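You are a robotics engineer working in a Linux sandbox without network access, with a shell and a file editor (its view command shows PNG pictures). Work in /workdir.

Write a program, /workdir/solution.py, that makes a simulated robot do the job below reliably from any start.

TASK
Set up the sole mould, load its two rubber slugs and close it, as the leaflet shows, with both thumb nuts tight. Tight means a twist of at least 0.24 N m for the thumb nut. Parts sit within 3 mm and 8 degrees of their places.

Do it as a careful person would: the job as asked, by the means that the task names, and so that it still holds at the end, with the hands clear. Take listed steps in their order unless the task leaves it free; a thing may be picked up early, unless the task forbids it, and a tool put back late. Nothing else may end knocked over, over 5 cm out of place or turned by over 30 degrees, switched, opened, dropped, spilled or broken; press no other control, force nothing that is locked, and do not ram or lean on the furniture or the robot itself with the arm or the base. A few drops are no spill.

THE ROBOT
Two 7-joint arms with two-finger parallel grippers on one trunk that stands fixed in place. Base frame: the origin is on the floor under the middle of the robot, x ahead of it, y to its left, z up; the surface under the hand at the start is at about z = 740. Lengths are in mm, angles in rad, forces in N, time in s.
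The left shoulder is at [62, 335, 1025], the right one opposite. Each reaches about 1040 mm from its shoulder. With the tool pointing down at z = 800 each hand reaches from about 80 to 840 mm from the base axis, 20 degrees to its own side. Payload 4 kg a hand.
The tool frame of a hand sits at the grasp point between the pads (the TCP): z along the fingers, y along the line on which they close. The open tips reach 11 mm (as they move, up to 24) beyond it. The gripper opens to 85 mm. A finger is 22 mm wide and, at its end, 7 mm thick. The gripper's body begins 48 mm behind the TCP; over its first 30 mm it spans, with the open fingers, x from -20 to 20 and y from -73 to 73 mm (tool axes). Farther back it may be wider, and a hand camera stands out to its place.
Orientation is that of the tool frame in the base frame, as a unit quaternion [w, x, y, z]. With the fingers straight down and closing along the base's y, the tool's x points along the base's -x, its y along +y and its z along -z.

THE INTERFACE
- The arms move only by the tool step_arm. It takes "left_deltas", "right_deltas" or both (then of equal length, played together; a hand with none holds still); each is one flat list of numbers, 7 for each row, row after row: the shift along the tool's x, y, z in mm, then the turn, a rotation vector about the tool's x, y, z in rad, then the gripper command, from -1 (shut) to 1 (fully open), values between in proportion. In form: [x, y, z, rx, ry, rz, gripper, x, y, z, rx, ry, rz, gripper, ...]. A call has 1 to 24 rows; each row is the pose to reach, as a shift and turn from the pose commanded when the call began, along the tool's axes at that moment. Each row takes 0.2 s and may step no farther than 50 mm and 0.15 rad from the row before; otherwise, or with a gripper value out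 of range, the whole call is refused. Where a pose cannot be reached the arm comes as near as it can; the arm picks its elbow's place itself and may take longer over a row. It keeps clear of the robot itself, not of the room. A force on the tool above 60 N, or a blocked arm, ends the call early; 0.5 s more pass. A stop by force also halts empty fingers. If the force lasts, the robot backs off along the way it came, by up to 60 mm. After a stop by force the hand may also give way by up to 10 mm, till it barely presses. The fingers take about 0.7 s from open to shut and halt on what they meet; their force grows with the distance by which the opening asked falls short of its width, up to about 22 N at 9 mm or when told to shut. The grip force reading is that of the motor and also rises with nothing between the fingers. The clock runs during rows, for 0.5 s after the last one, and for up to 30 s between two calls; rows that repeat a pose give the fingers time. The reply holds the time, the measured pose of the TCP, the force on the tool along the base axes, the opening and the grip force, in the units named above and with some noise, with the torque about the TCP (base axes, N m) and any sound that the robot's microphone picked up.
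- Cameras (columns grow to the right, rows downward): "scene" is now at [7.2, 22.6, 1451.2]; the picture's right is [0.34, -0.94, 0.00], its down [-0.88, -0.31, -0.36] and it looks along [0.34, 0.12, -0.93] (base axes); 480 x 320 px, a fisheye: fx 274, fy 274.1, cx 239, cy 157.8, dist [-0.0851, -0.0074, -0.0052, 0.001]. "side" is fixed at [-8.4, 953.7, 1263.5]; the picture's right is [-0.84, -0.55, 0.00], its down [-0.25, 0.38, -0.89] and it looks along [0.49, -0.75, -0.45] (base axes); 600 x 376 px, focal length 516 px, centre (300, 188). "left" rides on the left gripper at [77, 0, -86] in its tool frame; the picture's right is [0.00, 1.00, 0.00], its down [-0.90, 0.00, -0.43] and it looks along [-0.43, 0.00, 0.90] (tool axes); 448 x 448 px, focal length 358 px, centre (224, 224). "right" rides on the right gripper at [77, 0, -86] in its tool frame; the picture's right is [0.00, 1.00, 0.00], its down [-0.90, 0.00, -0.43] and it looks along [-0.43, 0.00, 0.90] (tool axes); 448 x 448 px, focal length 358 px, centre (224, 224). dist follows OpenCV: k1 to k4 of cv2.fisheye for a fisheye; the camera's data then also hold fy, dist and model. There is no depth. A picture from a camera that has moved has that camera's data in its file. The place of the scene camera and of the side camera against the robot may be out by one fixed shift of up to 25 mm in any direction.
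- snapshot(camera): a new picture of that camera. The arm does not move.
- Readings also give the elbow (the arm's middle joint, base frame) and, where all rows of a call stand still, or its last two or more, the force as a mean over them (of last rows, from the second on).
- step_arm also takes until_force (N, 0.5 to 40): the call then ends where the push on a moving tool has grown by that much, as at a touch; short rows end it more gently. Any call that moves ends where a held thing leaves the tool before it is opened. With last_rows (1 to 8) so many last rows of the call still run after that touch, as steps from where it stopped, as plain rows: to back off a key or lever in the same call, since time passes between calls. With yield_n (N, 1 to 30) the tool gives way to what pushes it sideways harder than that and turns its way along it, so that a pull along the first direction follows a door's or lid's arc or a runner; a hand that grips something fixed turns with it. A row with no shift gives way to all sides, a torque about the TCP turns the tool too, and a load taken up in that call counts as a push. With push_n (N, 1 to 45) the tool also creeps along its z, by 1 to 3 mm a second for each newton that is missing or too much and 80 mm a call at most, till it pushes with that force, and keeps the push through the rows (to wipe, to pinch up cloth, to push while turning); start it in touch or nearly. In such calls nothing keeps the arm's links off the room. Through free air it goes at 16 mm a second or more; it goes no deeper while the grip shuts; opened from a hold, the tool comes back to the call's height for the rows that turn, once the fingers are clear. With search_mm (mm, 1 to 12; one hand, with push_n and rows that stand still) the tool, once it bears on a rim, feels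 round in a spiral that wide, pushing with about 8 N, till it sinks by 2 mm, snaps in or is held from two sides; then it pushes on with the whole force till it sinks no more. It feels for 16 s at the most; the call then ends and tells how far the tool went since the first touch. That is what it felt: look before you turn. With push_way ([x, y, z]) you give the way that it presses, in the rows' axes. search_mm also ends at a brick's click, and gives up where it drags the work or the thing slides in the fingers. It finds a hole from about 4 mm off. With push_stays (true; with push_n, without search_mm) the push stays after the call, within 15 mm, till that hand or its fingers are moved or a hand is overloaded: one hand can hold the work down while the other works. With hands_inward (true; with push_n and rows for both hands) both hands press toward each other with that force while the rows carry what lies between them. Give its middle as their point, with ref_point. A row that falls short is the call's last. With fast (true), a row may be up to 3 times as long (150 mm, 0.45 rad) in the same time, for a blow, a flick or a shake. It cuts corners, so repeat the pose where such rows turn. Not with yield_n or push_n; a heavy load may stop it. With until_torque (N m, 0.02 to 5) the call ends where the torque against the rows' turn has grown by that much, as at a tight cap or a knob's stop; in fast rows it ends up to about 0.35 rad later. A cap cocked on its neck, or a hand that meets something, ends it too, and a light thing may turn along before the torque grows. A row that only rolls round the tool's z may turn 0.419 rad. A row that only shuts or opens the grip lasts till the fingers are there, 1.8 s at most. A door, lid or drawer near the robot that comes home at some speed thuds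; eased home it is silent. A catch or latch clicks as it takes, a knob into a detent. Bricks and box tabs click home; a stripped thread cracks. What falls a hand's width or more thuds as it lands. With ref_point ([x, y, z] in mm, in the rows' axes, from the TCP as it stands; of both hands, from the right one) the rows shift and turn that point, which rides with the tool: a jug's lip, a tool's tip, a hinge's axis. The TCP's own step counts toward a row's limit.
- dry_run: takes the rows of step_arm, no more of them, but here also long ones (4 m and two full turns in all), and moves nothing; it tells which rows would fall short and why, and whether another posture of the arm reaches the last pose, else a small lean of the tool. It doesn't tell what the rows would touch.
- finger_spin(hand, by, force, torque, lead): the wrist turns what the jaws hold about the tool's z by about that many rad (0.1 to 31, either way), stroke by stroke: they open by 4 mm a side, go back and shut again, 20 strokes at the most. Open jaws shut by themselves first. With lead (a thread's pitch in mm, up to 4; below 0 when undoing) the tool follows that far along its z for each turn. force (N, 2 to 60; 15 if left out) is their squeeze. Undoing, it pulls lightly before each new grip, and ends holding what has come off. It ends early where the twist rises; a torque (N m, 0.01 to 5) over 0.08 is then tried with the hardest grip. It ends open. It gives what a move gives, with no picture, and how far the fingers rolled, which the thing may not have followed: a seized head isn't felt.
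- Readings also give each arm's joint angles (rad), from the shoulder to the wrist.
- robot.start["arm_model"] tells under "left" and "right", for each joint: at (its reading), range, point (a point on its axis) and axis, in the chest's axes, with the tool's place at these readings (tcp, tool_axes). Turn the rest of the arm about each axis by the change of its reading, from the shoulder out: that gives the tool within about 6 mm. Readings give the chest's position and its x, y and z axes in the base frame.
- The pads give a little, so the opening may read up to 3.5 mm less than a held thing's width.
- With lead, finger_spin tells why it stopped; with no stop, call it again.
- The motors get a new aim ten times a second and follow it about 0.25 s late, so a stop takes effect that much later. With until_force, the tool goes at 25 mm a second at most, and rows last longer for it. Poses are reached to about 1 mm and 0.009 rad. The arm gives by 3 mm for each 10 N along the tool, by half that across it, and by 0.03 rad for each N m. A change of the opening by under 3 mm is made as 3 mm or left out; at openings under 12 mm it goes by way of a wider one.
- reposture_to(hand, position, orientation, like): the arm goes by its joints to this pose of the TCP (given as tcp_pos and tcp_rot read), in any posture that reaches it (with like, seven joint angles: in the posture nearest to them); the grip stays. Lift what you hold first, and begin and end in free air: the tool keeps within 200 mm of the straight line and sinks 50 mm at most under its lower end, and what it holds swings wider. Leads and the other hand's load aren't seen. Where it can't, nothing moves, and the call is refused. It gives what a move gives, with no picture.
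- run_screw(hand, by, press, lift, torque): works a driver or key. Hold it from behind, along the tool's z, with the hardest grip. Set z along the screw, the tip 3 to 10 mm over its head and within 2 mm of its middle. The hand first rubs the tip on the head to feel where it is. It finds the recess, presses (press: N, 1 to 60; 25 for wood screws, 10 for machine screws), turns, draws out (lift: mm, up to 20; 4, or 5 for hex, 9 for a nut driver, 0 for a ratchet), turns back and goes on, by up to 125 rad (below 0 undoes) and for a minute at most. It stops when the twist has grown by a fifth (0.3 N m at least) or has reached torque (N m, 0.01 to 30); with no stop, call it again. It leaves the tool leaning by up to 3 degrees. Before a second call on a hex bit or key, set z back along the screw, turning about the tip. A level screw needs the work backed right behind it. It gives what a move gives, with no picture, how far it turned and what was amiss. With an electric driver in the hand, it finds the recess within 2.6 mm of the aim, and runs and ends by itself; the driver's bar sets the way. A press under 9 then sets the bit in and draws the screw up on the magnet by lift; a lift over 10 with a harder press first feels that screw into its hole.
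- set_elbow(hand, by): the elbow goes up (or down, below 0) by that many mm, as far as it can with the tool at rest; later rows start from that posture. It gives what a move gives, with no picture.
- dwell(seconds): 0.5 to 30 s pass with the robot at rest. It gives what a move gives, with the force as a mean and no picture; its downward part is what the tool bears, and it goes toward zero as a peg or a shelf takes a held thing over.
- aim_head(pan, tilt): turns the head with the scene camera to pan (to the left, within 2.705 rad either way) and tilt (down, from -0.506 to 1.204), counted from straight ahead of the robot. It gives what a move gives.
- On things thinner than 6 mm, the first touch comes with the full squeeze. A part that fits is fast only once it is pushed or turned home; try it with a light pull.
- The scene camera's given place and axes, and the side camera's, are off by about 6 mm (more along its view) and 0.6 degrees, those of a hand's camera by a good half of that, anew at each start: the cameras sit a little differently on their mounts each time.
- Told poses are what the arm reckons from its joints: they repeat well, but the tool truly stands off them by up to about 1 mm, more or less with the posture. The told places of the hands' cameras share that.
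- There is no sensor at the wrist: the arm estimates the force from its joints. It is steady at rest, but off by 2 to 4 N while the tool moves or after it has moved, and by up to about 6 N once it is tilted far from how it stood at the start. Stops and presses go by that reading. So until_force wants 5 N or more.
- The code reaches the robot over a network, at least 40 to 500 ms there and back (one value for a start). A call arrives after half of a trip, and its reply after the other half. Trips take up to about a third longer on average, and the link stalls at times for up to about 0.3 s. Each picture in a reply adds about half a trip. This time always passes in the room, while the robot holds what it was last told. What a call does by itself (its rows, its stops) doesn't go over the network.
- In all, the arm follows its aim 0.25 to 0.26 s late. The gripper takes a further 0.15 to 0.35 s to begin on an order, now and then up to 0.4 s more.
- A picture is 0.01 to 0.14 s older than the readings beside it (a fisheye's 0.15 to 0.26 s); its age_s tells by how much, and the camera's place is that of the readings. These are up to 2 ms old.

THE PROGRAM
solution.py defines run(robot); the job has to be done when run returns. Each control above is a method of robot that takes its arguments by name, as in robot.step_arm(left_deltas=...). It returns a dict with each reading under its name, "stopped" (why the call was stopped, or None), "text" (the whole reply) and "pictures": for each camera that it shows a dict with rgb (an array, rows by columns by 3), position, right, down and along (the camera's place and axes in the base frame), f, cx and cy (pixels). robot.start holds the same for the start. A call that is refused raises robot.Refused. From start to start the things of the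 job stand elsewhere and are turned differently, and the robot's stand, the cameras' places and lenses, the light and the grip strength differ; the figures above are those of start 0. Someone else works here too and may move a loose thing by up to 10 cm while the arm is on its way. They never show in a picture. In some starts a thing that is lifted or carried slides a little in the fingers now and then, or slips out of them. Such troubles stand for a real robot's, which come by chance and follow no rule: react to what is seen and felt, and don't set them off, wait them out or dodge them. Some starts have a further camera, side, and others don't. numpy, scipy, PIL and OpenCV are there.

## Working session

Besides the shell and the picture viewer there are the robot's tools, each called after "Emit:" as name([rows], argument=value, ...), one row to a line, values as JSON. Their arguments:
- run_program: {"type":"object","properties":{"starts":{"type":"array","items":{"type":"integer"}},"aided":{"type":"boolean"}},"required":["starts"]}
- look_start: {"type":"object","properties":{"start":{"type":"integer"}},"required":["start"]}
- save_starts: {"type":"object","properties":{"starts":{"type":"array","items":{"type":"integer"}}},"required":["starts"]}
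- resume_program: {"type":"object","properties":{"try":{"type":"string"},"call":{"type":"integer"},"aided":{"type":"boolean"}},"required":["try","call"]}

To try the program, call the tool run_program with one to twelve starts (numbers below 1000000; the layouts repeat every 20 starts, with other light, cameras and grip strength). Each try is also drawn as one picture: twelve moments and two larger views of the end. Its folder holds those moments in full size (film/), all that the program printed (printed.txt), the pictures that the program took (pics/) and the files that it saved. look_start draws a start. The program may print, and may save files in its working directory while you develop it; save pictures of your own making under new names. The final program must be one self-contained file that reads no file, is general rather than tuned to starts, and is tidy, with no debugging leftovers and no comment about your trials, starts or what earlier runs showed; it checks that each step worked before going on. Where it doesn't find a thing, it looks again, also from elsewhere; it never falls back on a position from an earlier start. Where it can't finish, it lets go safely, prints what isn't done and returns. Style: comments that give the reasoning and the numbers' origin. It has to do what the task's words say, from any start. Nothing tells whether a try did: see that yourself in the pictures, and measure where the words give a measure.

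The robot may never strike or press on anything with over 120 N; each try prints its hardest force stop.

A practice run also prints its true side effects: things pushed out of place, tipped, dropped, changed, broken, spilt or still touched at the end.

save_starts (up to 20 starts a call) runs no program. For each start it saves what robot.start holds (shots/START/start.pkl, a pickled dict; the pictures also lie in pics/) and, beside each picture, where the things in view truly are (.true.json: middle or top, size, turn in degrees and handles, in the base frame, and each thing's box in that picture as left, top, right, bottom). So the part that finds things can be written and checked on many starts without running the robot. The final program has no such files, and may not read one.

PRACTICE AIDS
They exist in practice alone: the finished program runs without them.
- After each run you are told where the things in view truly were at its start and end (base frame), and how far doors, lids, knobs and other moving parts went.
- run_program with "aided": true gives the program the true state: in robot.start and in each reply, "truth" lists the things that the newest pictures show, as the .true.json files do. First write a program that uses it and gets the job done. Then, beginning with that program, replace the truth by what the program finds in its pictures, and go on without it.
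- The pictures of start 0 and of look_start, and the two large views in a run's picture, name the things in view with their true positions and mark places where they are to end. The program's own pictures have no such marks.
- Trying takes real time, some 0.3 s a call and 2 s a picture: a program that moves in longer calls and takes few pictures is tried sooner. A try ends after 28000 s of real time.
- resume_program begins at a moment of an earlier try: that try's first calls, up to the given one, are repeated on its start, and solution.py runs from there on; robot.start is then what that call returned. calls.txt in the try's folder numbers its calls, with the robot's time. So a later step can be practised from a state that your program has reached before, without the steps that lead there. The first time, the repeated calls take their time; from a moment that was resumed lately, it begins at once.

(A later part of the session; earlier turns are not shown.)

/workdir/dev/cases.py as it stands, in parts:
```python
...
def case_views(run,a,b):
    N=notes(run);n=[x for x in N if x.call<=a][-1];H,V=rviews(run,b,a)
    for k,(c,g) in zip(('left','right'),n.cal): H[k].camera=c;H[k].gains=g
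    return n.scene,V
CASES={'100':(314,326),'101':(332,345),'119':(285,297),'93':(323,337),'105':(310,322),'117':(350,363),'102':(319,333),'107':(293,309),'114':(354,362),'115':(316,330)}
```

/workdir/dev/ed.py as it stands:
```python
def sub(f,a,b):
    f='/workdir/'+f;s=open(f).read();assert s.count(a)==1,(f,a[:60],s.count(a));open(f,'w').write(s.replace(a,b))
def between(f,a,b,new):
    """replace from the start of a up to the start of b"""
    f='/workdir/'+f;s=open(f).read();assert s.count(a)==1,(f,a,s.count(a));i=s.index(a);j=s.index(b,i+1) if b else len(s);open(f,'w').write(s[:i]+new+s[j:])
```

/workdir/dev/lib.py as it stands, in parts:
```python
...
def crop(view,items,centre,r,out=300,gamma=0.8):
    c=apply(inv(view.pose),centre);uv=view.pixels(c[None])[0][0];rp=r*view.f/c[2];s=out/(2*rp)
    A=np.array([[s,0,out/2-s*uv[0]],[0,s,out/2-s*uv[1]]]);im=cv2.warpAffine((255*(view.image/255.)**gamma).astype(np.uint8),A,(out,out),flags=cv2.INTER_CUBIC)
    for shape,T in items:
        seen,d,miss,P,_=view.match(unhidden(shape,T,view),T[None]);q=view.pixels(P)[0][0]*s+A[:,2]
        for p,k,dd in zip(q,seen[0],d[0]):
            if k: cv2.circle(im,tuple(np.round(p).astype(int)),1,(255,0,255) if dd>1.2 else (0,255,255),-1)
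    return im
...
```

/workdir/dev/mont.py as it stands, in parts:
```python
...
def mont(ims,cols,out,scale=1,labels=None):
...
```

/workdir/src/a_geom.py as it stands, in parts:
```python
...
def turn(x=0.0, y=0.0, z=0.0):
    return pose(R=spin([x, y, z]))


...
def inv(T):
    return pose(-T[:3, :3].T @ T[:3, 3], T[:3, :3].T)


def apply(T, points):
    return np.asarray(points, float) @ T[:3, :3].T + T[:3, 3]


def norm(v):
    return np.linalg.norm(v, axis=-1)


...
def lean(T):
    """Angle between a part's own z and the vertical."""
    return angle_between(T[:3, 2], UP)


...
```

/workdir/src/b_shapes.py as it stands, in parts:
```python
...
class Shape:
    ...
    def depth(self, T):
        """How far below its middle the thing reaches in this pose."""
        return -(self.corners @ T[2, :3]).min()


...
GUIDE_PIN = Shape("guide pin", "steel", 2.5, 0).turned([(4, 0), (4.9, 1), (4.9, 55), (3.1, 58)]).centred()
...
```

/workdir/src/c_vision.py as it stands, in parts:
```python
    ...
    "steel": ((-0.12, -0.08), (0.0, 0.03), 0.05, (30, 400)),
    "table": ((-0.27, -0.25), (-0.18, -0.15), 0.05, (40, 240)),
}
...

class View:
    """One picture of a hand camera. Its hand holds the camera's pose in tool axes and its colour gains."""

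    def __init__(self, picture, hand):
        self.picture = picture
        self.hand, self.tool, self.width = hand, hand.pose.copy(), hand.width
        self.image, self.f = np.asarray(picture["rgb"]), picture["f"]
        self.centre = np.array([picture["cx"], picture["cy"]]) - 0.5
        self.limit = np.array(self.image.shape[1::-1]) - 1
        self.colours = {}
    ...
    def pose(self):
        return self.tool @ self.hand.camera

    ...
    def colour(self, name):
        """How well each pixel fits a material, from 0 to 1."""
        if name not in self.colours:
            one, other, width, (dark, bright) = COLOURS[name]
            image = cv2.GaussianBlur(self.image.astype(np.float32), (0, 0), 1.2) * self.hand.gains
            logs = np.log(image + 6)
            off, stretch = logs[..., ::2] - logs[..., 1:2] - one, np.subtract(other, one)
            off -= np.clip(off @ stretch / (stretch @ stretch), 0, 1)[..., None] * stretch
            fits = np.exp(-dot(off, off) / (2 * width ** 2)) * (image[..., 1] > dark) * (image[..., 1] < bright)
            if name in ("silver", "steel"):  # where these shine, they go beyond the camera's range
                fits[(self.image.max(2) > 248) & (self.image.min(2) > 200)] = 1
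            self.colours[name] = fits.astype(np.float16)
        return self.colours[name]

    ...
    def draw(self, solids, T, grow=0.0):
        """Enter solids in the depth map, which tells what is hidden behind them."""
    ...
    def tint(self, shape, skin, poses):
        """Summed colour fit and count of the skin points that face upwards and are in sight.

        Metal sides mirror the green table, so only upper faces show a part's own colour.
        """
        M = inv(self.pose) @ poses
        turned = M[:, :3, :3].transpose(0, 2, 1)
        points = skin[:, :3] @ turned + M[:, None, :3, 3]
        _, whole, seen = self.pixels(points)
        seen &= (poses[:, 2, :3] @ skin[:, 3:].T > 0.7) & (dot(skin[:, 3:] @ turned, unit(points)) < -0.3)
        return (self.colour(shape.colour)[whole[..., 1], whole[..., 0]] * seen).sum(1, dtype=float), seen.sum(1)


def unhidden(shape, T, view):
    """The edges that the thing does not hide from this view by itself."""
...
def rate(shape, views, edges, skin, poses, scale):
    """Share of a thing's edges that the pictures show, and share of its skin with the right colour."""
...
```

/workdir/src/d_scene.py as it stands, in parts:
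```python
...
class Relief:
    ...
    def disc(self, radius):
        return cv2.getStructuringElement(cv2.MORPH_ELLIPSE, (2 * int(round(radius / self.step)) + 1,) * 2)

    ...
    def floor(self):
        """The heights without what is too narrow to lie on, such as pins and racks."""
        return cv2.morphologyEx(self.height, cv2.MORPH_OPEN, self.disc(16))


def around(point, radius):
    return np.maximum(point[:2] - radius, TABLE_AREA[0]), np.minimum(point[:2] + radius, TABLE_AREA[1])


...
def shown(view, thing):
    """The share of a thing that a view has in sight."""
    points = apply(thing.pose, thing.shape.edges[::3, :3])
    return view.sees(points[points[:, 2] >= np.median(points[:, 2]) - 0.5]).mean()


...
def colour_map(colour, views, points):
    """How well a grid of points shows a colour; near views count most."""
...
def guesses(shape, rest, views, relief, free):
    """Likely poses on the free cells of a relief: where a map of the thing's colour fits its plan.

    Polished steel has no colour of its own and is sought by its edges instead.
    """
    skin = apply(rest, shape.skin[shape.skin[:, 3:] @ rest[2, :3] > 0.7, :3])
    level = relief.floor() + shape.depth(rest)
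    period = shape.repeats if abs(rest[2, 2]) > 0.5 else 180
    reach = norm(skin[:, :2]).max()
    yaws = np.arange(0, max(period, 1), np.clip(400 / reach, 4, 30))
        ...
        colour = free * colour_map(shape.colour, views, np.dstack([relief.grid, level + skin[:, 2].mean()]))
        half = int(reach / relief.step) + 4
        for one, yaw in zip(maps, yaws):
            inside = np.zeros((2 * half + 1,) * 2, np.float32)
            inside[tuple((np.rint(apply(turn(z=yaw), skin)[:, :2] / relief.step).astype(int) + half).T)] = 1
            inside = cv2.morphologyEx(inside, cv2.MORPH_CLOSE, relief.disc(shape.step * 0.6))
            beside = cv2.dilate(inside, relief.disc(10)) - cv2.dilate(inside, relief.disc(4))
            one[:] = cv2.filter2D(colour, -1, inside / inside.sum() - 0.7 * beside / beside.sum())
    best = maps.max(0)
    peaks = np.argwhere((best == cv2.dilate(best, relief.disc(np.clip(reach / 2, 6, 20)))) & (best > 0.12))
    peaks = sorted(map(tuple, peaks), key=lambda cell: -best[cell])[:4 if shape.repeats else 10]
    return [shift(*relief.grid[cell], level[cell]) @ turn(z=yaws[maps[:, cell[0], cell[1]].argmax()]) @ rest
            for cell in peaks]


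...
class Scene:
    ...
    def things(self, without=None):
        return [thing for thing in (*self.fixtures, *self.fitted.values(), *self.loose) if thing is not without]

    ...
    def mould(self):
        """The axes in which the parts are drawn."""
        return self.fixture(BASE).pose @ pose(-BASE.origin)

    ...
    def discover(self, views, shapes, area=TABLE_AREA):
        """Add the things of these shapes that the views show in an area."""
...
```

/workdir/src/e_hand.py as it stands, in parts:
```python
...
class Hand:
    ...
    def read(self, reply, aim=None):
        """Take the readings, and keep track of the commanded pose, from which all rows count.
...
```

```bash
cd /workdir && tail -c +29001 src/g_job.py; cat dev/tail.py dev/inject.py dev/lib.py dev/cases.py dev/mk.sh dev/lg.sh dev/show.py dev/ed.py
```

```text
import pickle,time,os,traceback
class Rec:
    def __init__(s,r):
        s.r=r;s.start=r.start;s.Refused=r.Refused;s.n=0;s.t=0;s.f=open('replies.pkl','wb');s.truth=None;s.save('start',{},r.start)
    def save(s,name,kw,o):
        o=dict(o);o['pictures']={k:{**p,'rgb':cv2.imencode('.png',np.asarray(p['rgb']))[1]} for k,p in o.get('pictures',{}).items()}
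        pickle.dump((name,kw,o),s.f);s.f.flush()
    def __getattr__(s,name):
        def call(**kw):
            o=getattr(s.r,name)(**kw);s.n+=1;s.t=o.get('time_s',s.t);s.save(name,kw,o)
            if name=='snapshot': s.truth=o.get('truth')
            x=[k for k in o if not k.startswith(('left_','right_','chest','head','text','truth','time_s','pictures','stopped','fingers r','stops so','strokes','taken','stopped')) and 'allow a turn' not in k and o[k]!='row 1']
            st=o['stopped']
            if x or (st and 'changed by as much' not in st and name!='finger_spin'): note('reply',stopped=st and st[:110],extra={k:o[k] for k in x})
            return o
        return call
REC=None;LOG=None;NOTES=None;SAVED={}
def fmt(v):
    if isinstance(v,(list,tuple,np.ndarray)) and not isinstance(v,str): return '['+' '.join(fmt(x) for x in v)+']'
    if isinstance(v,(float,np.floating)): return f'{v:.2f}'.rstrip('0').rstrip('.') if abs(v)<1 else f'{v:.1f}'
    return str(v)
def pack(t): return (t.shape.name,t.pose.copy(),t.score)
def note(tag,thing=None,views=(),quiet=False,scene=None,hands=None,plan=None,**kw):
    if REC is None or quiet: return
    o=f'{REC.n} {REC.t:.0f}s {tag}'
    if thing:
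        o+=f' {thing.shape.name} s{thing.score:.2f}'
        if tag in('measure','cand'):o+=f' {fmt(thing.place)} t{lean(thing.pose):.0f}'
        tr=[t for t in REC.truth or [] if norm(thing.place-t['centre'])<12 and thing.shape.name.split()[0] in t['name']] if tag!='cand' else []
        if tr: o+=f" tru{fmt(thing.place-tr[0]['centre'])}t{tr[0].get('tilt')}"
    if plan:
        pit=angle_between(-plan.grip.tool[:3,2],UP);o+=f" {plan.hand.side} {plan.thing.shape.name} c{plan.cost:.1f} p{pit:.0f} o{plan.opening-plan.grip.width:.0f} {'seat' if plan.seat else 'RELAY'}{fmt(plan.goal[:2,3].round())}"
    if scene: o+=' '+fmt(scene.mould()[:3,3])+' '+' '.join(f'{sum(t.shape is s for t in scene.loose)}' for s in PARTS)+' fix'+fmt([t.score for t in scene.fixtures])
    o+=''.join(f' {k}={fmt(v)}' for k,v in kw.items());LOG.write(o+'\n');LOG.flush()
    for v in views:
        if not hasattr(v,'id'):
            v.id=len(SAVED);SAVED[v.id]=1;pickle.dump(('view',v.id,v.hand.side,cv2.imencode('.png',v.image)[1],None,v.f,v.centre,v.tool,v.width,v.hand.camera,v.hand.gains),NOTES)
    sc=JOB.scene
    pickle.dump(('note',o,thing and pack(thing),[v.id for v in views],[[pack(t) for t in l] for l in(sc.fixtures,sc.fitted.values(),sc.loose)],sc.rim,[(h.camera,h.gains) for h in JOB.hands],REC.truth),NOTES);NOTES.flush()
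_run=run;_Job=Job
def Job(robot):
    global JOB
    JOB=_Job(robot);return JOB
def run(robot):
    global REC,LOG,NOTES
    REC=Rec(robot);LOG=open('log.txt','w');NOTES=open('notes.pkl','wb');t=time.time();c=time.process_time()
    try: _run(REC)
    except Exception: LOG.write(traceback.format_exc());print('CRASH')
    finally: note('END',real=time.time()-t,cpu=time.process_time()-c)
_play=Hand.play;INJ={'n':0,'g':0,'seen':None,'rng':None}
def play(h,poses,**kw):
    if h.load and len(poses)>9 and not kw and INJ['seen'] is not h.load:
        if INJ['rng'] is None: INJ['rng']=np.random.default_rng(int(np.asarray(REC.start['pictures']['left']['rgb']).sum()))
        r=INJ['rng'];INJ['seen']=h.load;g=h.load.shape is GUIDE_PIN
        if (g and INJ['g']<2 and r.random()<.4) or (not g and INJ['n']<4 and r.random()<.15):
            INJ['g' if g else 'n']+=1;k=int(r.integers(2,len(poses)-2));o=h.opening;load=h.load
            _play(h,poses[:k]);note('INJECT',what=load.shape.name,at=h.pose[:3,3],k=k,of=len(poses))
            h.load=None;h.opening=h.span+14;_play(h,poses[k:k+2]);h.opening=o;_play(h,[h.aim]);_play(h,[h.aim]);h.load=load
            if h.width<h.span-5: raise Dropped(f"the {load.shape.name} left the fingers")
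            return False
    return _play(h,poses,**kw)
Hand.play=play
import glob,pickle,time,sys
sys.path.insert(0,'/workdir/dev')
for f in sorted(glob.glob('/workdir/src/*.py')): exec(compile(open(f).read(),f,'exec'))
from mont import mont
def note(*a,**k): pass
np.set_printoptions(suppress=True,linewidth=200,precision=2)
NOMINAL=pose((77,0,-86),spin([-20,-19.96,88.38]))
class FakeHand:
    def __init__(s,side): s.side=side;s.told_camera=s.camera=NOMINAL;s.gains=np.ones(3,np.float32);s.width=85
def quatpose(p,q): return pose(p,Rotation.from_quat(np.roll(q,-1)).as_matrix())
def survey(n):
    S=pickle.load(open(glob.glob(f'/workdir/runs/00[67]_start{n}/shots.pkl')[0],'rb'))
    H={k:FakeHand(k) for k in('left','right')};V=[];T={}
    for k in H: H[k].gains=colour_gains([x[1]['rgb'] for x in S if x[0]==k])
    for x in S:
        H[x[0]].pose=quatpose(x[2],x[3]);V.append(View(x[1],H[x[0]]))
        for t in x[5] or []: T[(t['name'],tuple(t['centre']))]=t
    return H,V,list(T.values())
def overlay(view,items,s=1,gamma=0.8):
    im=cv2.resize((255*(view.image/255.)**gamma).astype(np.uint8),None,fx=s,fy=s,interpolation=cv2.INTER_CUBIC)
    for shape,T in items:
        seen,d,miss,P,_=view.match(unhidden(shape,T,view),T[None]);uv=view.pixels(P)[0][0]
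        for p,k,dd in zip(uv,seen[0],d[0]):
            if k: cv2.circle(im,tuple(np.round((p+.5)*s-.5).astype(int)),0 if s<2 else 1,(255,0,255) if dd>1.2 else (0,255,255),-1)
    return im
def crop(view,items,centre,r,out=300,gamma=0.8):
    c=apply(inv(view.pose),centre);uv=view.pixels(c[None])[0][0];rp=r*view.f/c[2];s=out/(2*rp)
    A=np.array([[s,0,out/2-s*uv[0]],[0,s,out/2-s*uv[1]]]);im=cv2.warpAffine((255*(view.image/255.)**gamma).astype(np.uint8),A,(out,out),flags=cv2.INTER_CUBIC)
    for shape,T in items:
        seen,d,miss,P,_=view.match(unhidden(shape,T,view),T[None]);q=view.pixels(P)[0][0]*s+A[:,2]
        for p,k,dd in zip(q,seen[0],d[0]):
            if k: cv2.circle(im,tuple(np.round(p).astype(int)),1,(255,0,255) if dd>1.2 else (0,255,255),-1)
    return im
def survey2(n,run='01[01]'):
    S=pickle.load(open(glob.glob(f'/workdir/runs/{run}_start{n}/shots.pkl')[0],'rb'))
    H={k:FakeHand(k) for k in('left','right')};V=[];T={}
    for k in H: H[k].gains=colour_gains([x[2]['rgb'] for x in S if x[1]==k and x[0]=='survey'])
    for x in S:
        H[x[1]].pose=x[3];H[x[1]].width=x[4];V.append(View(x[2],H[x[1]]));V[-1].tag=x[0]
        for t in x[5] or []: T[(t['name'],tuple(t['centre']))]=t
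    return H,V,list(T.values())
NM={'core pin':CORE_PIN,'guide pin':GUIDE_PIN,'heel tread plate':HEEL,'toe tread plate':TOE,'size insert':INSERT,'rubber slug':SLUG,'red cavity half':RED,'silver cavity half':SILVER,'mould lid':LID,'clamp collar':COLLAR,'thumb nut':NUT}
BYNAME={s.name:s for s in (*PARTS,BASE,MAT,LEAFLET,CORE_RACK,GUIDE_RACK,LID_REST)}
STARTS=[20,21,22,23,25,26,27,28,29,31,32,35,36,38]
def cal(n,fresh=False):
    import os
    H,V,T=survey2(n);sc=Scene();f=f'/workdir/dev/cal{n}.pkl'
    if os.path.exists(f) and not fresh:
        F,M,sc.rim=pickle.load(open(f,'rb'));sc.fixtures=[Thing(BYNAME[a],b,c) for a,b,c in F]
        for k in H: H[k].camera=M[k]
    else:
        for h in H.values(): sight_pads(h,[v for v in V if v.tag=='survey' and v.hand is h])
        sc.find_fixtures(list(H.values()),[v for v in V if v.tag=='survey']);sc.first=[h.camera for h in H.values()]
        W=[v for v in V if v.tag in('survey','calib')];sc.draw(W,[sc.fixtures[-1]]);sc.sight=calibrate(list(H.values()),W,sc.fixtures[:3])
        for t in sc.fixtures[3:]:
            if t.shape is not LID_REST: t.pose,*r=refine(t.shape,best_views(W,t,8),t.pose,FLAT,scale=2.5);t.score=score(*r)
        pickle.dump(([(t.shape.name,t.pose,t.score) for t in sc.fixtures],{k:h.camera for k,h in H.items()},sc.rim),open(f,'wb'))
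    for v in V: v.clear()
    return H,V,T,sc
def scene(n):
    sc=Scene();F,M,sc.rim=pickle.load(open(f'/workdir/dev/cal{n}.pkl','rb'));sc.fixtures=[Thing(BYNAME[a],b,c) for a,b,c in F]
    sc.loose=[Thing(BYNAME[a],b,c) for a,b,c in pickle.load(open(f'/workdir/dev/loose{n}.pkl','rb'))];return sc
class FR:
    def __init__(s,n=0): s.start={'chest position':[0,0,1025],'pictures':{k:dict(right=[0,1,0],down=[.9,0,.43],along=[.43,0,-.9],position=[323,y,1086]) for k,y in(('left',400),('right',-200))}};[s.start.update({f'{k}_tcp_pos':p,f'{k}_tcp_rot':[0,0,1,0],f'{k}_gripper_width':85,f'{k}_contact_force':[0,0,0],f'{k}_elbow':[0,0,0],f'{k}_joint angles':[0]*7}) for k,p in(('left',[400,400,1000]),('right',[400,-200,1000]))]
def desc(p):
    pit=angle_between(-p.grip.tool[:3,2],UP)
    return f"{p.hand.side[0]}{'' if p.seat else '*'}{p.cost:.0f}"+(f"p{pit:.0f}" if pit>1 else '')+(f"o{p.opening-p.grip.width:.0f}" if p.opening-p.grip.width<15 else '')
class Note: pass
def notes(run):
    f=open(glob.glob(f'/workdir/runs/{run}/notes.pkl')[0],'rb');raw={};N=[];cache={};import os;rc=f'/workdir/dev/recal_{run}.pkl';rc=pickle.load(open(rc,'rb')) if os.path.exists(rc) else None
    def view(i):
        if i not in cache:
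            _,_,side,png,told,fo,c,tool,w,mount,gains=raw[i];h=FakeHand(side);h.pose=tool;h.width=w;h.camera=mount if told is None else inv(tool)@told@mount;h.gains=gains
            if rc: h.camera=rc[0][side]
            cache[i]=View(dict(rgb=cv2.imdecode(png,1),f=fo,cx=c[0]+.5,cy=c[1]+.5),h)
        return cache[i]
    un=lambda t:Thing(BYNAME[t[0]],t[1],t[2])
    while True:
        try: r=pickle.load(f)
        except Exception: break
        if r[0]=='view': raw[r[1]]=r;continue
        n=Note();n.text=r[1];n.call=int(r[1].split()[0]);n.tag=r[1].split()[2];n.thing=r[2] and un(r[2]);n.ids=r[3];n.views=lambda ids=r[3]:[view(i) for i in ids]
        n.scene=Scene();n.scene.fixtures,n.scene.fitted,n.scene.loose=[[un(t) for t in l] for l in r[4]];[setattr(t,'pose',p) for t,p in zip(n.scene.fixtures,rc[1] if rc else [])];n.scene.fitted=dict(enumerate(n.scene.fitted));n.scene.rim=r[5];n.cal=r[6];n.truth=r[7];N.append(n)
    return N
def replies(run):
    f=open(glob.glob(f'/workdir/runs/{run}/replies.pkl')[0],'rb');R=[]
    while True:
        try: R.append(pickle.load(f))
        except Exception: return R
def rviews(run,upto=10**9,frm=0):
    """all snapshots of a run: (hands, views); view.call is the call's number"""
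    H={k:FakeHand(k) for k in('left','right')};V=[]
    for i,(name,kw,o) in enumerate(replies(run)):
        if i>upto: break
        for k,h in H.items():
            if f'{k}_tcp_pos' in o: h.pose=quatpose(o[f'{k}_tcp_pos'],o[f'{k}_tcp_rot']);h.width=float(o[f'{k}_gripper_width'])
        if name=='snapshot' and i>=frm:
            k=kw['camera'];p=dict(o['pictures'][k]);p['rgb']=cv2.imdecode(p['rgb'],1);v=View(p,H[k]);v.call=i;v.truth=o.get('truth');V.append(v)
    return H,V
exec(open('/workdir/dev/lib.py').read())
# collects, for each hunt after a drop, the views, the scene before it and the true things
def case_views(run,a,b):
    N=notes(run);n=[x for x in N if x.call<=a][-1];H,V=rviews(run,b,a)
    for k,(c,g) in zip(('left','right'),n.cal): H[k].camera=c;H[k].gains=g
    return n.scene,V
CASES={'100':(314,326),'101':(332,345),'119':(285,297),'93':(323,337),'105':(310,322),'117':(350,363),'102':(319,333),'107':(293,309),'114':(354,362),'115':(316,330)}
cd /workdir
if [ $# -eq 0 ]; then cat src/*.py | grep -v '#DEV$' > solution.py; else cat src/*.py "$@" > solution.py; fi
python3 -c "import ast;ast.parse(open('/workdir/solution.py').read())"
# lg.sh run from to [pattern]
grep -v " cand " /workdir/runs/$1/log.txt | awk -v a=$2 -v b=$3 '$1>=a && $1<=b' | grep -E "${4:-.}" | sed 's/ ratings=.*//; s/ last=.*//; s/ want=[^ ]*//; s/ force=\[[^]]*\]//' | cut -d' ' -f1,3- | cut -c1-140
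exec(open('/workdir/dev/lib.py').read())
# show.py run call[:tag] ... [-r radius] : pictures of notes with the fitted thing drawn in
a=sys.argv[1:];R=0;S=448;C=4
for k in('-r','-s','-c'):
    if k in a: i=a.index(k);v=float(a[i+1]);del a[i:i+2];R,S,C={'-r':(v,S,C),'-s':(R,int(v),C),'-c':(R,S,int(v))}[k]
ims=[];lab=[]
for x in a:
    if '_' in x: N=notes(x);continue
    c,_,tag=x.partition(':')
    for n in N:
        if n.call==int(c) and n.ids and (n.tag==tag or not tag and n.tag!='mould'):
            for v in n.views():
                v.clear();it=[(n.thing.shape,n.thing.pose)]
                ims.append(crop(v,it,n.thing.place,R,S) if R else cv2.resize(overlay(v,it),(S,S)));lab.append(f'{n.call} {n.tag}')
mont(ims,min(C,len(ims)),'/workdir/dev/o.png',labels=lab)
def sub(f,a,b):
    f='/workdir/'+f;s=open(f).read();assert s.count(a)==1,(f,a[:60],s.count(a));open(f,'w').write(s.replace(a,b))
def between(f,a,b,new):
    """replace from the start of a up to the start of b"""
    f='/workdir/'+f;s=open(f).read();assert s.count(a)==1,(f,a,s.count(a));i=s.index(a);j=s.index(b,i+1) if b else len(s);open(f,'w').write(s[:i]+new+s[j:])
```

```bash
cd /workdir && grep -B3 "left the fingers" runs/01[4-7]_*/log.txt | grep -E "TROUBLE" | cut -c1-120 | head -30; cat > dev/t40.py <<'E'
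exec(open('/workdir/dev/cases.py').read())
ims=[];lab=[]
for k,(a,b) in CASES.items():
    sc,V=case_views(f'020_start{k}',a,b)
    for v in V[:2]:
        tr=[t for t in v.truth or [] if t['name']=='guide pin' and t.get('tilt',0)>20]
        if not tr: print(k,v.call,'none');continue
        t=tr[0];print(k,v.call,{x:t[x] for x in t if x not in('name','box')}, apply(inv(sc.mould()),t['centre']).round())
        ims.append(crop(v,[],np.array(t['centre'],float),55,280));lab.append(f'{k} {v.call}')
mont(ims,6,'/workdir/dev/o.png',labels=lab)
E
python3 dev/t40.py | cut -c1-200
```

```text
runs/016_start75/log.txt:98 250s TROUBLE text=the heel plate left the fingers
runs/017_start83/log.txt:139 289s TROUBLE text=the toe plate left the fingers
runs/017_start83/log.txt:198 383s TROUBLE text=the core pin left the fingers
runs/017_start88/log.txt:348 657s TROUBLE text=the silver half left the fingers
runs/017_start88/log.txt:393 754s TROUBLE text=the red half left the fingers
runs/017_start98/log.txt:137 315s TROUBLE text=the core pin left the fingers
runs/017_start98/log.txt:259 560s TROUBLE text=the slug left the fingers
100 320 {'centre': [551.0, 189.0, 769.0], 'size': [10.0, 10.0, 58.0], 'yaw': -1.0, 'tilt': 90, 'foot_top_z': [763.0, 775.0]} [31. 61.  5.]
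100 322 {'centre': [551.0, 189.0, 769.0], 'size': [10.0, 10.0, 58.0], 'yaw': -1.0, 'tilt': 90, 'foot_top_z': [763.0, 775.0]} [31. 61.  5.]
101 338 {'centre': [613.0, 141.0, 745.0], 'size': [10.0, 10.0, 58.0], 'yaw': 2.0, 'tilt': 90, 'foot_top_z': [738.0, 752.0]} [129. 123. -19.]
101 340 {'centre': [613.0, 141.0, 745.0], 'size': [10.0, 10.0, 58.0], 'yaw': 2.0, 'tilt': 90, 'foot_top_z': [738.0, 752.0]} [129. 123. -19.]
119 291 {'centre': [382.0, 127.0, 745.0], 'size': [10.0, 10.0, 58.0], 'yaw': 1.0, 'tilt': 90, 'foot_top_z': [738.0, 752.0]} [  93. -108.  -19.]
119 293 {'centre': [382.0, 127.0, 745.0], 'size': [10.0, 10.0, 58.0], 'yaw': 1.0, 'tilt': 90, 'foot_top_z': [738.0, 752.0]} [  93. -108.  -19.]
93 330 {'centre': [552.0, -36.0, 769.0], 'size': [10.0, 10.0, 58.0], 'yaw': -152.0, 'tilt': 90, 'foot_top_z': [762.0, 776.0]} [106.  12.   5.]
93 333 {'centre': [552.0, -36.0, 769.0], 'size': [10.0, 10.0, 58.0], 'yaw': -152.0, 'tilt': 90, 'foot_top_z': [762.0, 776.0]} [106.  12.   5.]
105 316 {'centre': [488.0, -72.0, 762.0], 'size': [10.0, 10.0, 58.0], 'yaw': -118.0, 'tilt': 71, 'foot_top_z': [747.0, 777.0]} [141.  48.  -2.]
105 318 {'centre': [488.0, -72.0, 762.0], 'size': [10.0, 10.0, 58.0], 'yaw': -118.0, 'tilt': 71, 'foot_top_z': [747.0, 777.0]} [141.  48.  -2.]
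117 356 {'centre': [592.0, 145.0, 745.0], 'size': [10.0, 10.0, 58.0], 'yaw': 133.0, 'tilt': 90, 'foot_top_z': [738.0, 752.0]} [125. 102. -19.]
117 358 {'centre': [592.0, 145.0, 745.0], 'size': [10.0, 10.0, 58.0], 'yaw': 133.0, 'tilt': 90, 'foot_top_z': [738.0, 752.0]} [125. 102. -19.]
102 326 {'centre': [348.0, 177.0, 757.0], 'size': [10.0, 10.0, 58.0], 'yaw': -54.0, 'tilt': 63, 'foot_top_z': [737.0, 776.0]} [ 43. -92.  -7.]
102 329 {'centre': [348.0, 177.0, 757.0], 'size': [10.0, 10.0, 58.0], 'yaw': -54.0, 'tilt': 63, 'foot_top_z': [737.0, 776.0]} [ 43. -92.  -7.]
107 300 {'centre': [495.0, 77.0, 769.0], 'size': [10.0, 10.0, 58.0], 'yaw': 35.0, 'tilt': 90, 'foot_top_z': [763.0, 776.0]} [ 93. -45.   5.]
107 303 {'centre': [495.0, 77.0, 769.0], 'size': [10.0, 10.0, 58.0], 'yaw': 35.0, 'tilt': 90, 'foot_top_z': [763.0, 776.0]} [ 93. -45.   5.]
114 360 {'centre': [587.0, -44.0, 754.0], 'size': [10.0, 10.0, 58.0], 'yaw': 25.0, 'tilt': 90, 'foot_top_z': [747.0, 761.0]} [164.  -3. -10.]
114 362 {'centre': [587.0, -44.0, 754.0], 'size': [10.0, 10.0, 58.0], 'yaw': 25.0, 'tilt': 90, 'foot_top_z': [747.0, 761.0]} [164.  -3. -10.]
115 322 {'centre': [532.0, 38.0, 745.0], 'size': [10.0, 10.0, 58.0], 'yaw': 79.0, 'tilt': 90, 'foot_top_z': [739.0, 751.0]} [132.  42. -19.]
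115 325 {'centre': [532.0, 38.0, 745.0], 'size': [10.0, 10.0, 58.0], 'yaw': 79.0, 'tilt': 90, 'foot_top_z': [739.0, 751.0]} [132.  42. -19.]
```

View /workdir/dev/o.png

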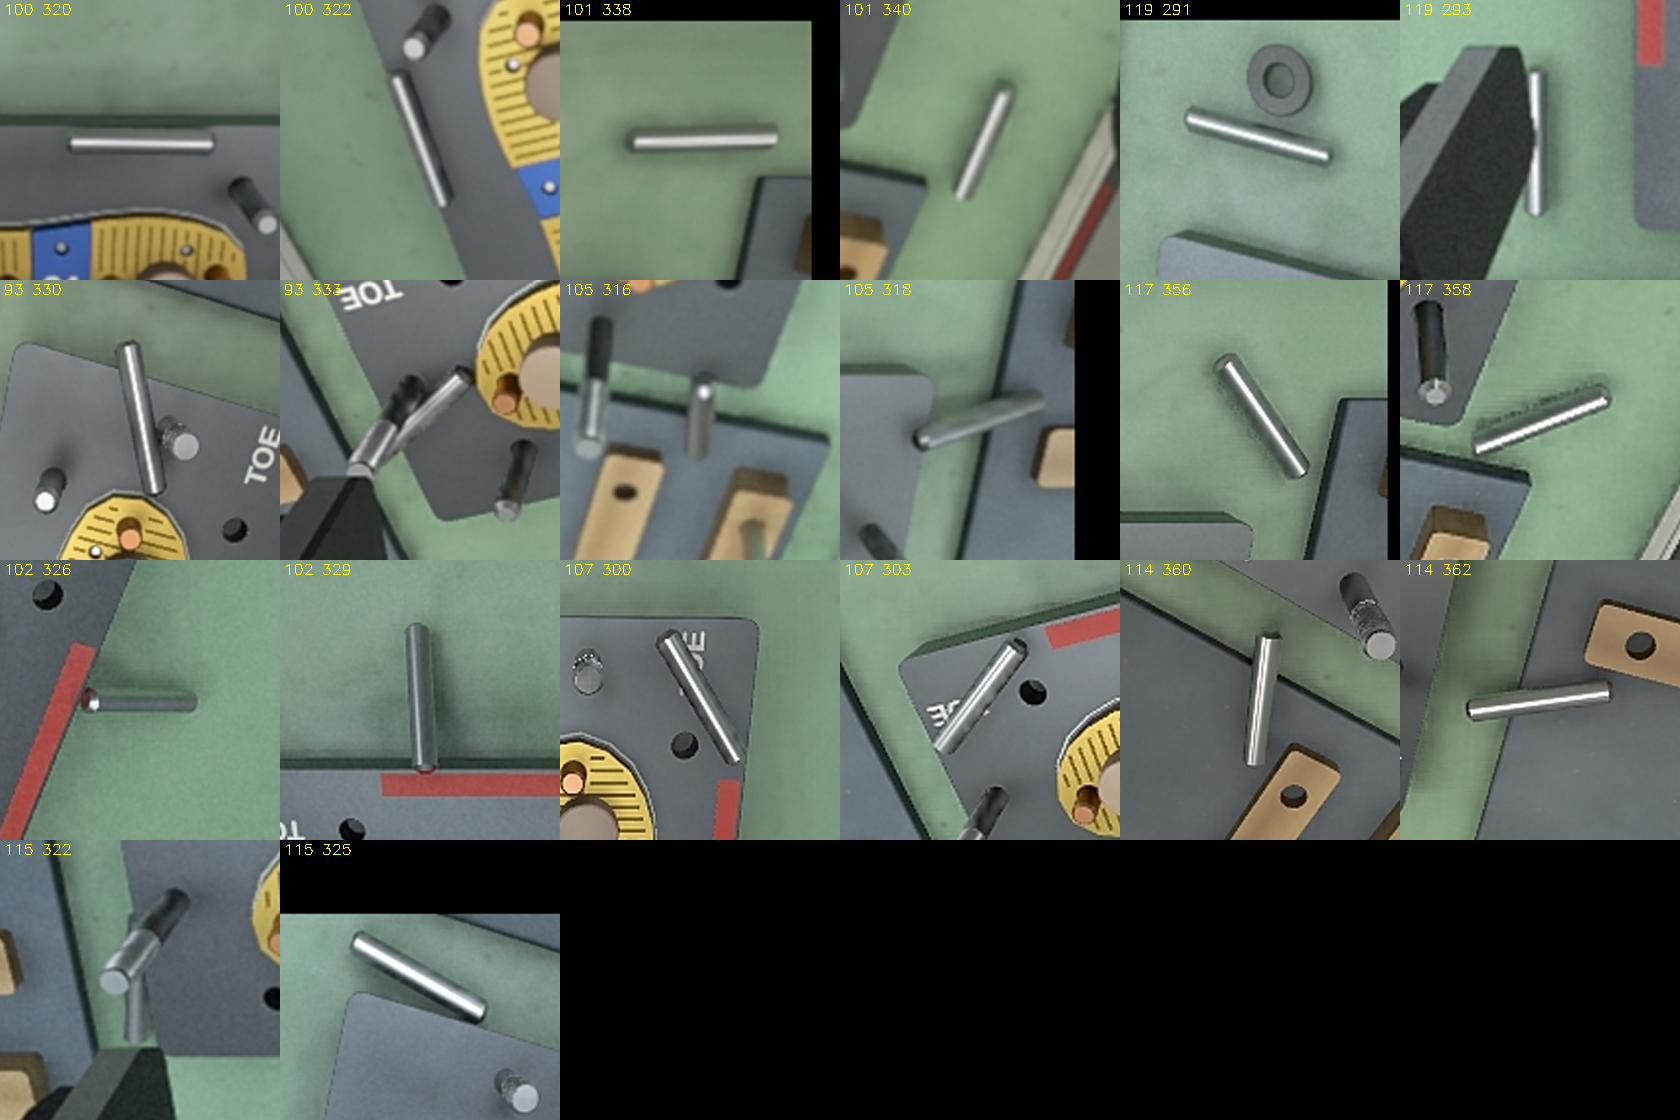

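```bash
cd /workdir && grep -h INJECT runs/020_*/log.txt | awk '{print $4,$5}' | sort | uniq -c; cat > dev/t41.py <<'E'
exec(open('/workdir/dev/cases.py').read())
import pickle
ims=[];lab=[]
def thin(v):
    im=cv2.GaussianBlur(v.image.astype(np.float32),(0,0),1.2)
    off=np.log(im+6)-np.log(cv2.medianBlur(v.image,41)+6.0)
    shade=off.mean(2)
    d=np.maximum(shade,-0.6*shade)/0.3+norm(off-shade[...,None])/0.09
    return np.clip(d-0.35,0,1)
for k in ('100','105','102','115'):
    a,b=CASES[k]
    sc,V=case_views(f'020_start{k}',a,b)
    for v in V[:2]:
        ims+=[v.image,np.dstack([(thin(v)*255).astype(np.uint8)]*3)];lab+=[f'{k} {v.call}','']
mont([cv2.resize(i,(380,380)) for i in ims],4,'/workdir/dev/o.png',labels=lab)
E
python3 dev/t41.py | cut -c1-200
```

```text
      3 what=core pin
     11 what=guide pin
      5 what=size insert
      1 what=slug at=[410.0
      1 what=slug at=[659.6
      1 what=toe plate
```

View /workdir/dev/o.png

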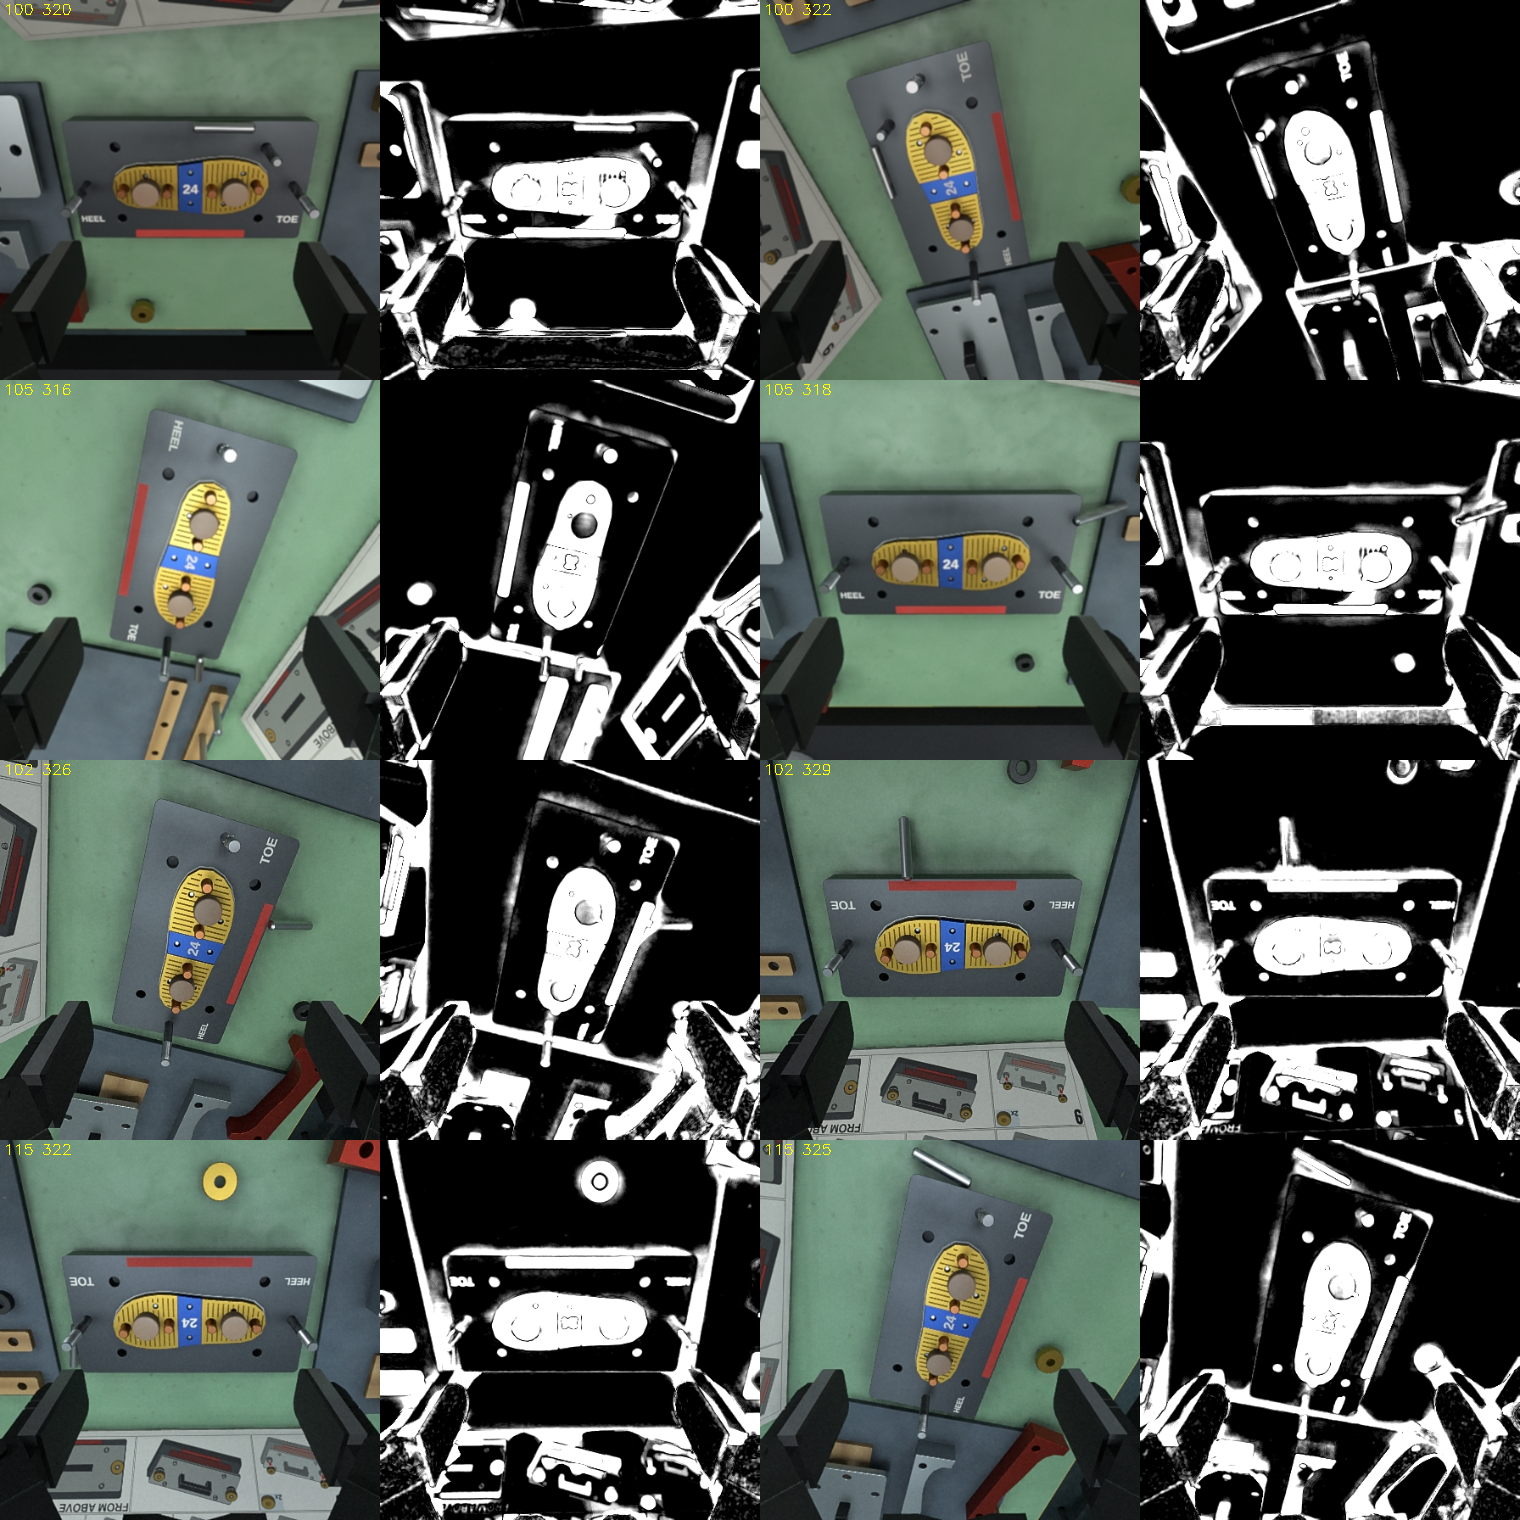

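```bash
cd /workdir && cp -r src src_ctx8 && python3 - <<'E'
exec(open('dev/ed.py').read())
sub('src/c_vision.py','''    "table": ((-0.27''','''    "streak": ((-0.13, -0.10), (0.02, 0.02), 0.04, (45, 400)),
    "table": ((-0.27''')
sub('src/c_vision.py','''            if name in ("silver", "steel"):  # where these shine, they go beyond the camera's range
                fits[(self.image.max(2) > 248) & (self.image.min(2) > 200)] = 1
''','''            if name in ("silver", "steel", "streak"):  # where these shine, they go beyond the camera's range
                fits[(self.image.max(2) > 248) & (self.image.min(2) > 200)] = 1
            if name == "streak":  # a median over thrice its width leaves only the ground that it lies on
                off = logs - np.log(cv2.medianBlur(self.image, 51) * self.hand.gains + 6)
                shine = off.mean(2)
                fits *= np.clip(np.maximum(shine, 0) / 0.25 + norm(off - shine[..., None]) / 0.07 - 0.4, 0, 1)
''')
sub('src/c_vision.py','''        return (self.colour(shape.colour)[whole''','''        return (self.colour(colour_of(shape, poses[0]))[whole''')
sub('src/c_vision.py','''class View:
''','''def colour_of(shape, T):
    """Steel is as grey as the base and the mats. On its side, a guide pin is known as a streak that stands out."""
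    return "streak" if shape is GUIDE_PIN and abs(T[2, 2]) < 0.8 else shape.colour


class View:
''')
between('src/d_scene.py','''    """Likely poses on the free cells''','''    best = maps.max(0)''','''    """Likely poses on the free cells of a relief: where a map of the thing's colour fits its plan."""
    skin = apply(rest, shape.skin[shape.skin[:, 3:] @ rest[2, :3] > 0.7, :3])
    level = relief.floor() + shape.depth(rest)
    period = shape.repeats if abs(rest[2, 2]) > 0.5 else 180
    reach = norm(skin[:, :2]).max()
    yaws = np.arange(0, max(period, 1), np.clip(400 / reach, 4, 30))
    maps = np.zeros((len(yaws), *level.shape), np.float32)
    colour = "streak" if shape is GUIDE_PIN else shape.colour
    colour = free * colour_map(colour, views, np.dstack([relief.grid, level + skin[:, 2].mean()]))
    half = int(reach / relief.step) + 4
    for one, yaw in zip(maps, yaws):
        inside = np.zeros((2 * half + 1,) * 2, np.float32)
        inside[tuple((np.rint(apply(turn(z=yaw), skin)[:, :2] / relief.step).astype(int) + half).T)] = 1
        inside = cv2.morphologyEx(inside, cv2.MORPH_CLOSE, relief.disc(shape.step * 0.6))
        beside = cv2.dilate(inside, relief.disc(10)) - cv2.dilate(inside, relief.disc(4))
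        one[:] = cv2.filter2D(colour, -1, inside / inside.sum() - 0.7 * beside / beside.sum())
''')
E
cat > dev/t42.py <<'E'
exec(open('/workdir/dev/cases.py').read())
import copy
ims=[];lab=[]
for k in sys.argv[1:] or CASES:
    a,b=CASES[k]
    sc,V=case_views(f'020_start{k}',a,b);V=V[:2]
    tr=[t for v in V for t in v.truth or [] if t['name']=='guide pin' and t.get('tilt',0)>20][0]
    C=[]
    def note(tag,thing=None,**kw): C.append(thing)
    t0=time.time()
    c=np.mean([(v.pose@[0,0,235/.9,1])[:2] for v in V],0)
    sc.discover(V,[GUIDE_PIN],around(c,170))
    print(k,f'{time.time()-t0:.0f}s',tr['tilt'],' | '.join(f"{t.score:.2f} d{norm(t.place-tr['centre']):.0f} t{lean(t.pose):.0f}"+('' if norm(t.place-tr['centre'])<6 else str(apply(inv(sc.mould()),t.place).round().astype(int))) for t in C[:5]))
E
python3 dev/t42.py | cut -c1-250
```

```text
100 2s 90 0.77 d1 t90 | 0.76 d100 t0[106  -1  29] | 0.70 d126 t0[106 -40   5] | 0.60 d140 t13[134 157  10] | 0.54 d48 t0[69 45 29]
101 2s 90 0.67 d1 t90 | 0.51 d269 t0[-106    1   29] | 0.43 d52 t37[163 156   2] | 0.39 d59 t35[124 159  27] | 0.37 d168 t104[ 93 -40   4]
119 2s 90 0.83 d43 t9[  83 -131   16] | 0.81 d230 t0[-105   -2   29] | 0.77 d2 t90 | 0.70 d250 t44[ 67 140   1] | 0.66 d20 t46[  90 -110    1]
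93 1s 90 0.68 d283 t30[-135  161   14] | 0.60 d83 t7[108   6  88] | 0.54 d24 t27[115  18  27] | 0.51 d23 t0[126  24   5] | 0.44 d128 t131[ 11 -73  17]
105 2s 71 0.71 d68 t0[105   0  29] | 0.66 d256 t0[-108   -2   29] | 0.65 d183 t41[ -4 159  13] | 0.61 d178 t116[ -1 156   1] | 0.50 d269 t2[-111  -42   29]
117 2s 90 0.77 d66 t108[112 166  -7] | 0.76 d114 t0[106   0  29] | 0.72 d257 t0[-107    0   29] | 0.66 d69 t85[146 167  -8] | 0.65 d6 t91[127 103 -25]
102 2s 63 0.79 d178 t0[-106    0   29] | 0.68 d1 t116 | 0.62 d284 t91[-110  148  -16] | 0.57 d119 t0[ -57 -155    5] | 0.56 d117 t0[106   0  29]
107 2s 90 0.75 d1 t90 | 0.72 d205 t0[-106    0   29] | 0.62 d296 t57[-144  133    1] | 0.57 d245 t115[-66 141  -9] | 0.51 d216 t91[165 158 -13]
114 2s 90 0.85 d172 t87[125 165 -10] | 0.64 d1 t90 | 0.62 d177 t16[220 162  21] | 0.37 d158 t31[13 -6 39] | 0.32 d149 t90[ 30 -68   5]
115 2s 90 0.83 d1 t90 | 0.68 d30 t13[136  61   4] | 0.64 d49 t0[127  50  29] | 0.50 d23 t34[131  34   3] | 0.44 d295 t105[-134  168  -16]
```

```bash
cd /workdir && cat > dev/t42.py <<'E'
exec(open('/workdir/dev/cases.py').read())
import copy
ims=[];lab=[]
for k in sys.argv[1:] or CASES:
    a,b=CASES[k]
    sc,V=case_views(f'020_start{k}',a,b);V=V[:2]
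    tr=[t for v in V for t in v.truth or [] if t['name']=='guide pin' and t.get('tilt',0)>20][0]
    C=[]
    def note(tag,thing=None,**kw): C.append(thing)
    t0=time.time()
    c=np.mean([(v.pose@[0,0,235/.9,1])[:2] for v in V],0)
    old=sc.things()
    sc.discover(V,[GUIDE_PIN],around(c,170));sc.draw(V,old)
    def pv(t):
        o=''
        for v in V:
            a,b=rate(t.shape,[v],[unhidden(t.shape,t.pose,v)],t.shape.skin,t.pose[None],1.8);o+=f' {shown(v,t):.1f}/{a[0]:.2f}/{b[0]:.2f}'
        return o
    print(k,tr['tilt'])
    for t in C[:6]:
        m=apply(inv(sc.mould()),t.place)
        if t.score>.5 and not(abs(abs(m[0])-106)<4 and abs(m[1])<4): print(f"   {t.score:.2f} d{norm(t.place-tr['centre']):.0f} t{lean(t.pose):.0f}",m.round().astype(int),pv(t),'TRUE'*int(norm(t.place-tr['centre'])<7))
E
python3 dev/t42.py | cut -c1-250
```

```text
100 90
   0.77 d1 t90 [32 60  5]  1.0/0.69/0.65 1.0/0.78/0.79 TRUE
   0.70 d126 t0 [106 -40   5]  0.8/0.09/0.00 1.0/0.66/1.00 
   0.60 d140 t13 [134 157  10]  0.8/0.67/0.74 0.0/0.00/0.00 
   0.54 d48 t0 [69 45 29]  1.0/0.69/1.00 0.9/0.24/0.97 
101 90
   0.67 d1 t90 [129 124 -19]  1.0/0.75/0.69 1.0/0.52/0.63 TRUE
119 90
   0.83 d43 t9 [  83 -131   16]  1.0/0.83/0.93 0.0/0.00/0.00 
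   0.77 d2 t90 [  92 -109  -19]  1.0/0.80/0.67 0.4/0.59/0.92 TRUE
   0.70 d250 t44 [ 67 140   1]  1.0/0.70/0.58 0.0/0.00/0.00 
   0.66 d20 t46 [  90 -110    1]  1.0/0.68/0.99 0.0/0.16/0.00 
   0.61 d26 t4 [ 106 -111    4]  1.0/0.61/0.98 0.0/0.03/0.00 
93 90
   0.68 d283 t30 [-135  161   14]  0.8/0.68/0.79 0.0/0.00/0.00 
   0.60 d83 t7 [108   6  88]  1.0/0.60/0.96 0.0/0.00/0.00 
   0.54 d24 t27 [115  18  27]  1.0/0.68/0.92 0.1/0.14/0.00 
   0.51 d23 t0 [126  24   5]  1.0/0.47/0.94 0.1/0.01/0.00 
105 71
   0.65 d183 t41 [ -4 159  13]  1.0/0.65/0.78 0.7/0.00/0.00 
   0.61 d178 t116 [ -1 156   1]  0.3/0.71/0.61 0.9/0.00/0.00 
   0.50 d269 t2 [-111  -42   29]  1.0/0.50/0.99 0.0/0.10/0.00 
117 90
   0.77 d66 t108 [112 166  -7]  0.1/0.00/0.00 0.3/0.82/0.66 
   0.66 d69 t85 [146 167  -8]  0.0/0.00/0.00 1.0/0.66/0.68 
   0.65 d6 t91 [127 103 -25]  1.0/0.75/0.69 1.0/0.74/0.88 TRUE
   0.63 d67 t36 [107 155  18]  1.0/0.00/0.01 1.0/0.67/0.96 
102 63
   0.68 d1 t116 [ 43 -92  -8]  1.0/0.78/0.43 1.0/0.67/0.47 TRUE
   0.62 d284 t91 [-110  148  -16]  0.8/0.66/0.87 0.9/0.59/0.84 
   0.57 d119 t0 [ -57 -155    5]  0.0/0.15/0.00 0.8/0.53/0.92 
107 90
   0.75 d1 t90 [ 94 -45   5]  1.0/0.72/0.45 1.0/0.70/0.68 TRUE
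   0.62 d296 t57 [-144  133    1]  0.0/0.06/0.00 0.0/0.69/0.89 
   0.57 d245 t115 [-66 141  -9]  0.0/0.53/0.83 0.4/0.69/0.79 
   0.51 d216 t91 [165 158 -13]  0.5/0.36/0.82 1.0/0.58/0.80 
114 90
   0.85 d172 t87 [125 165 -10]  0.7/0.85/0.83 0.0/0.00/0.00 
   0.64 d1 t90 [163  -4 -10]  1.0/0.65/0.58 1.0/0.64/0.34 TRUE
   0.62 d177 t16 [220 162  21]  0.1/0.54/0.00 0.4/0.72/0.77 
115 90
   0.83 d1 t90 [133  42 -19]  0.3/0.59/0.52 1.0/0.79/0.72 TRUE
   0.68 d30 t13 [136  61   4]  0.0/0.00/0.00 1.0/0.68/1.00 
   0.64 d49 t0 [127  50  29]  0.0/0.00/0.00 1.0/0.60/0.96 
   0.50 d23 t34 [131  34   3]  0.2/0.40/0.00 1.0/0.54/1.00 
```

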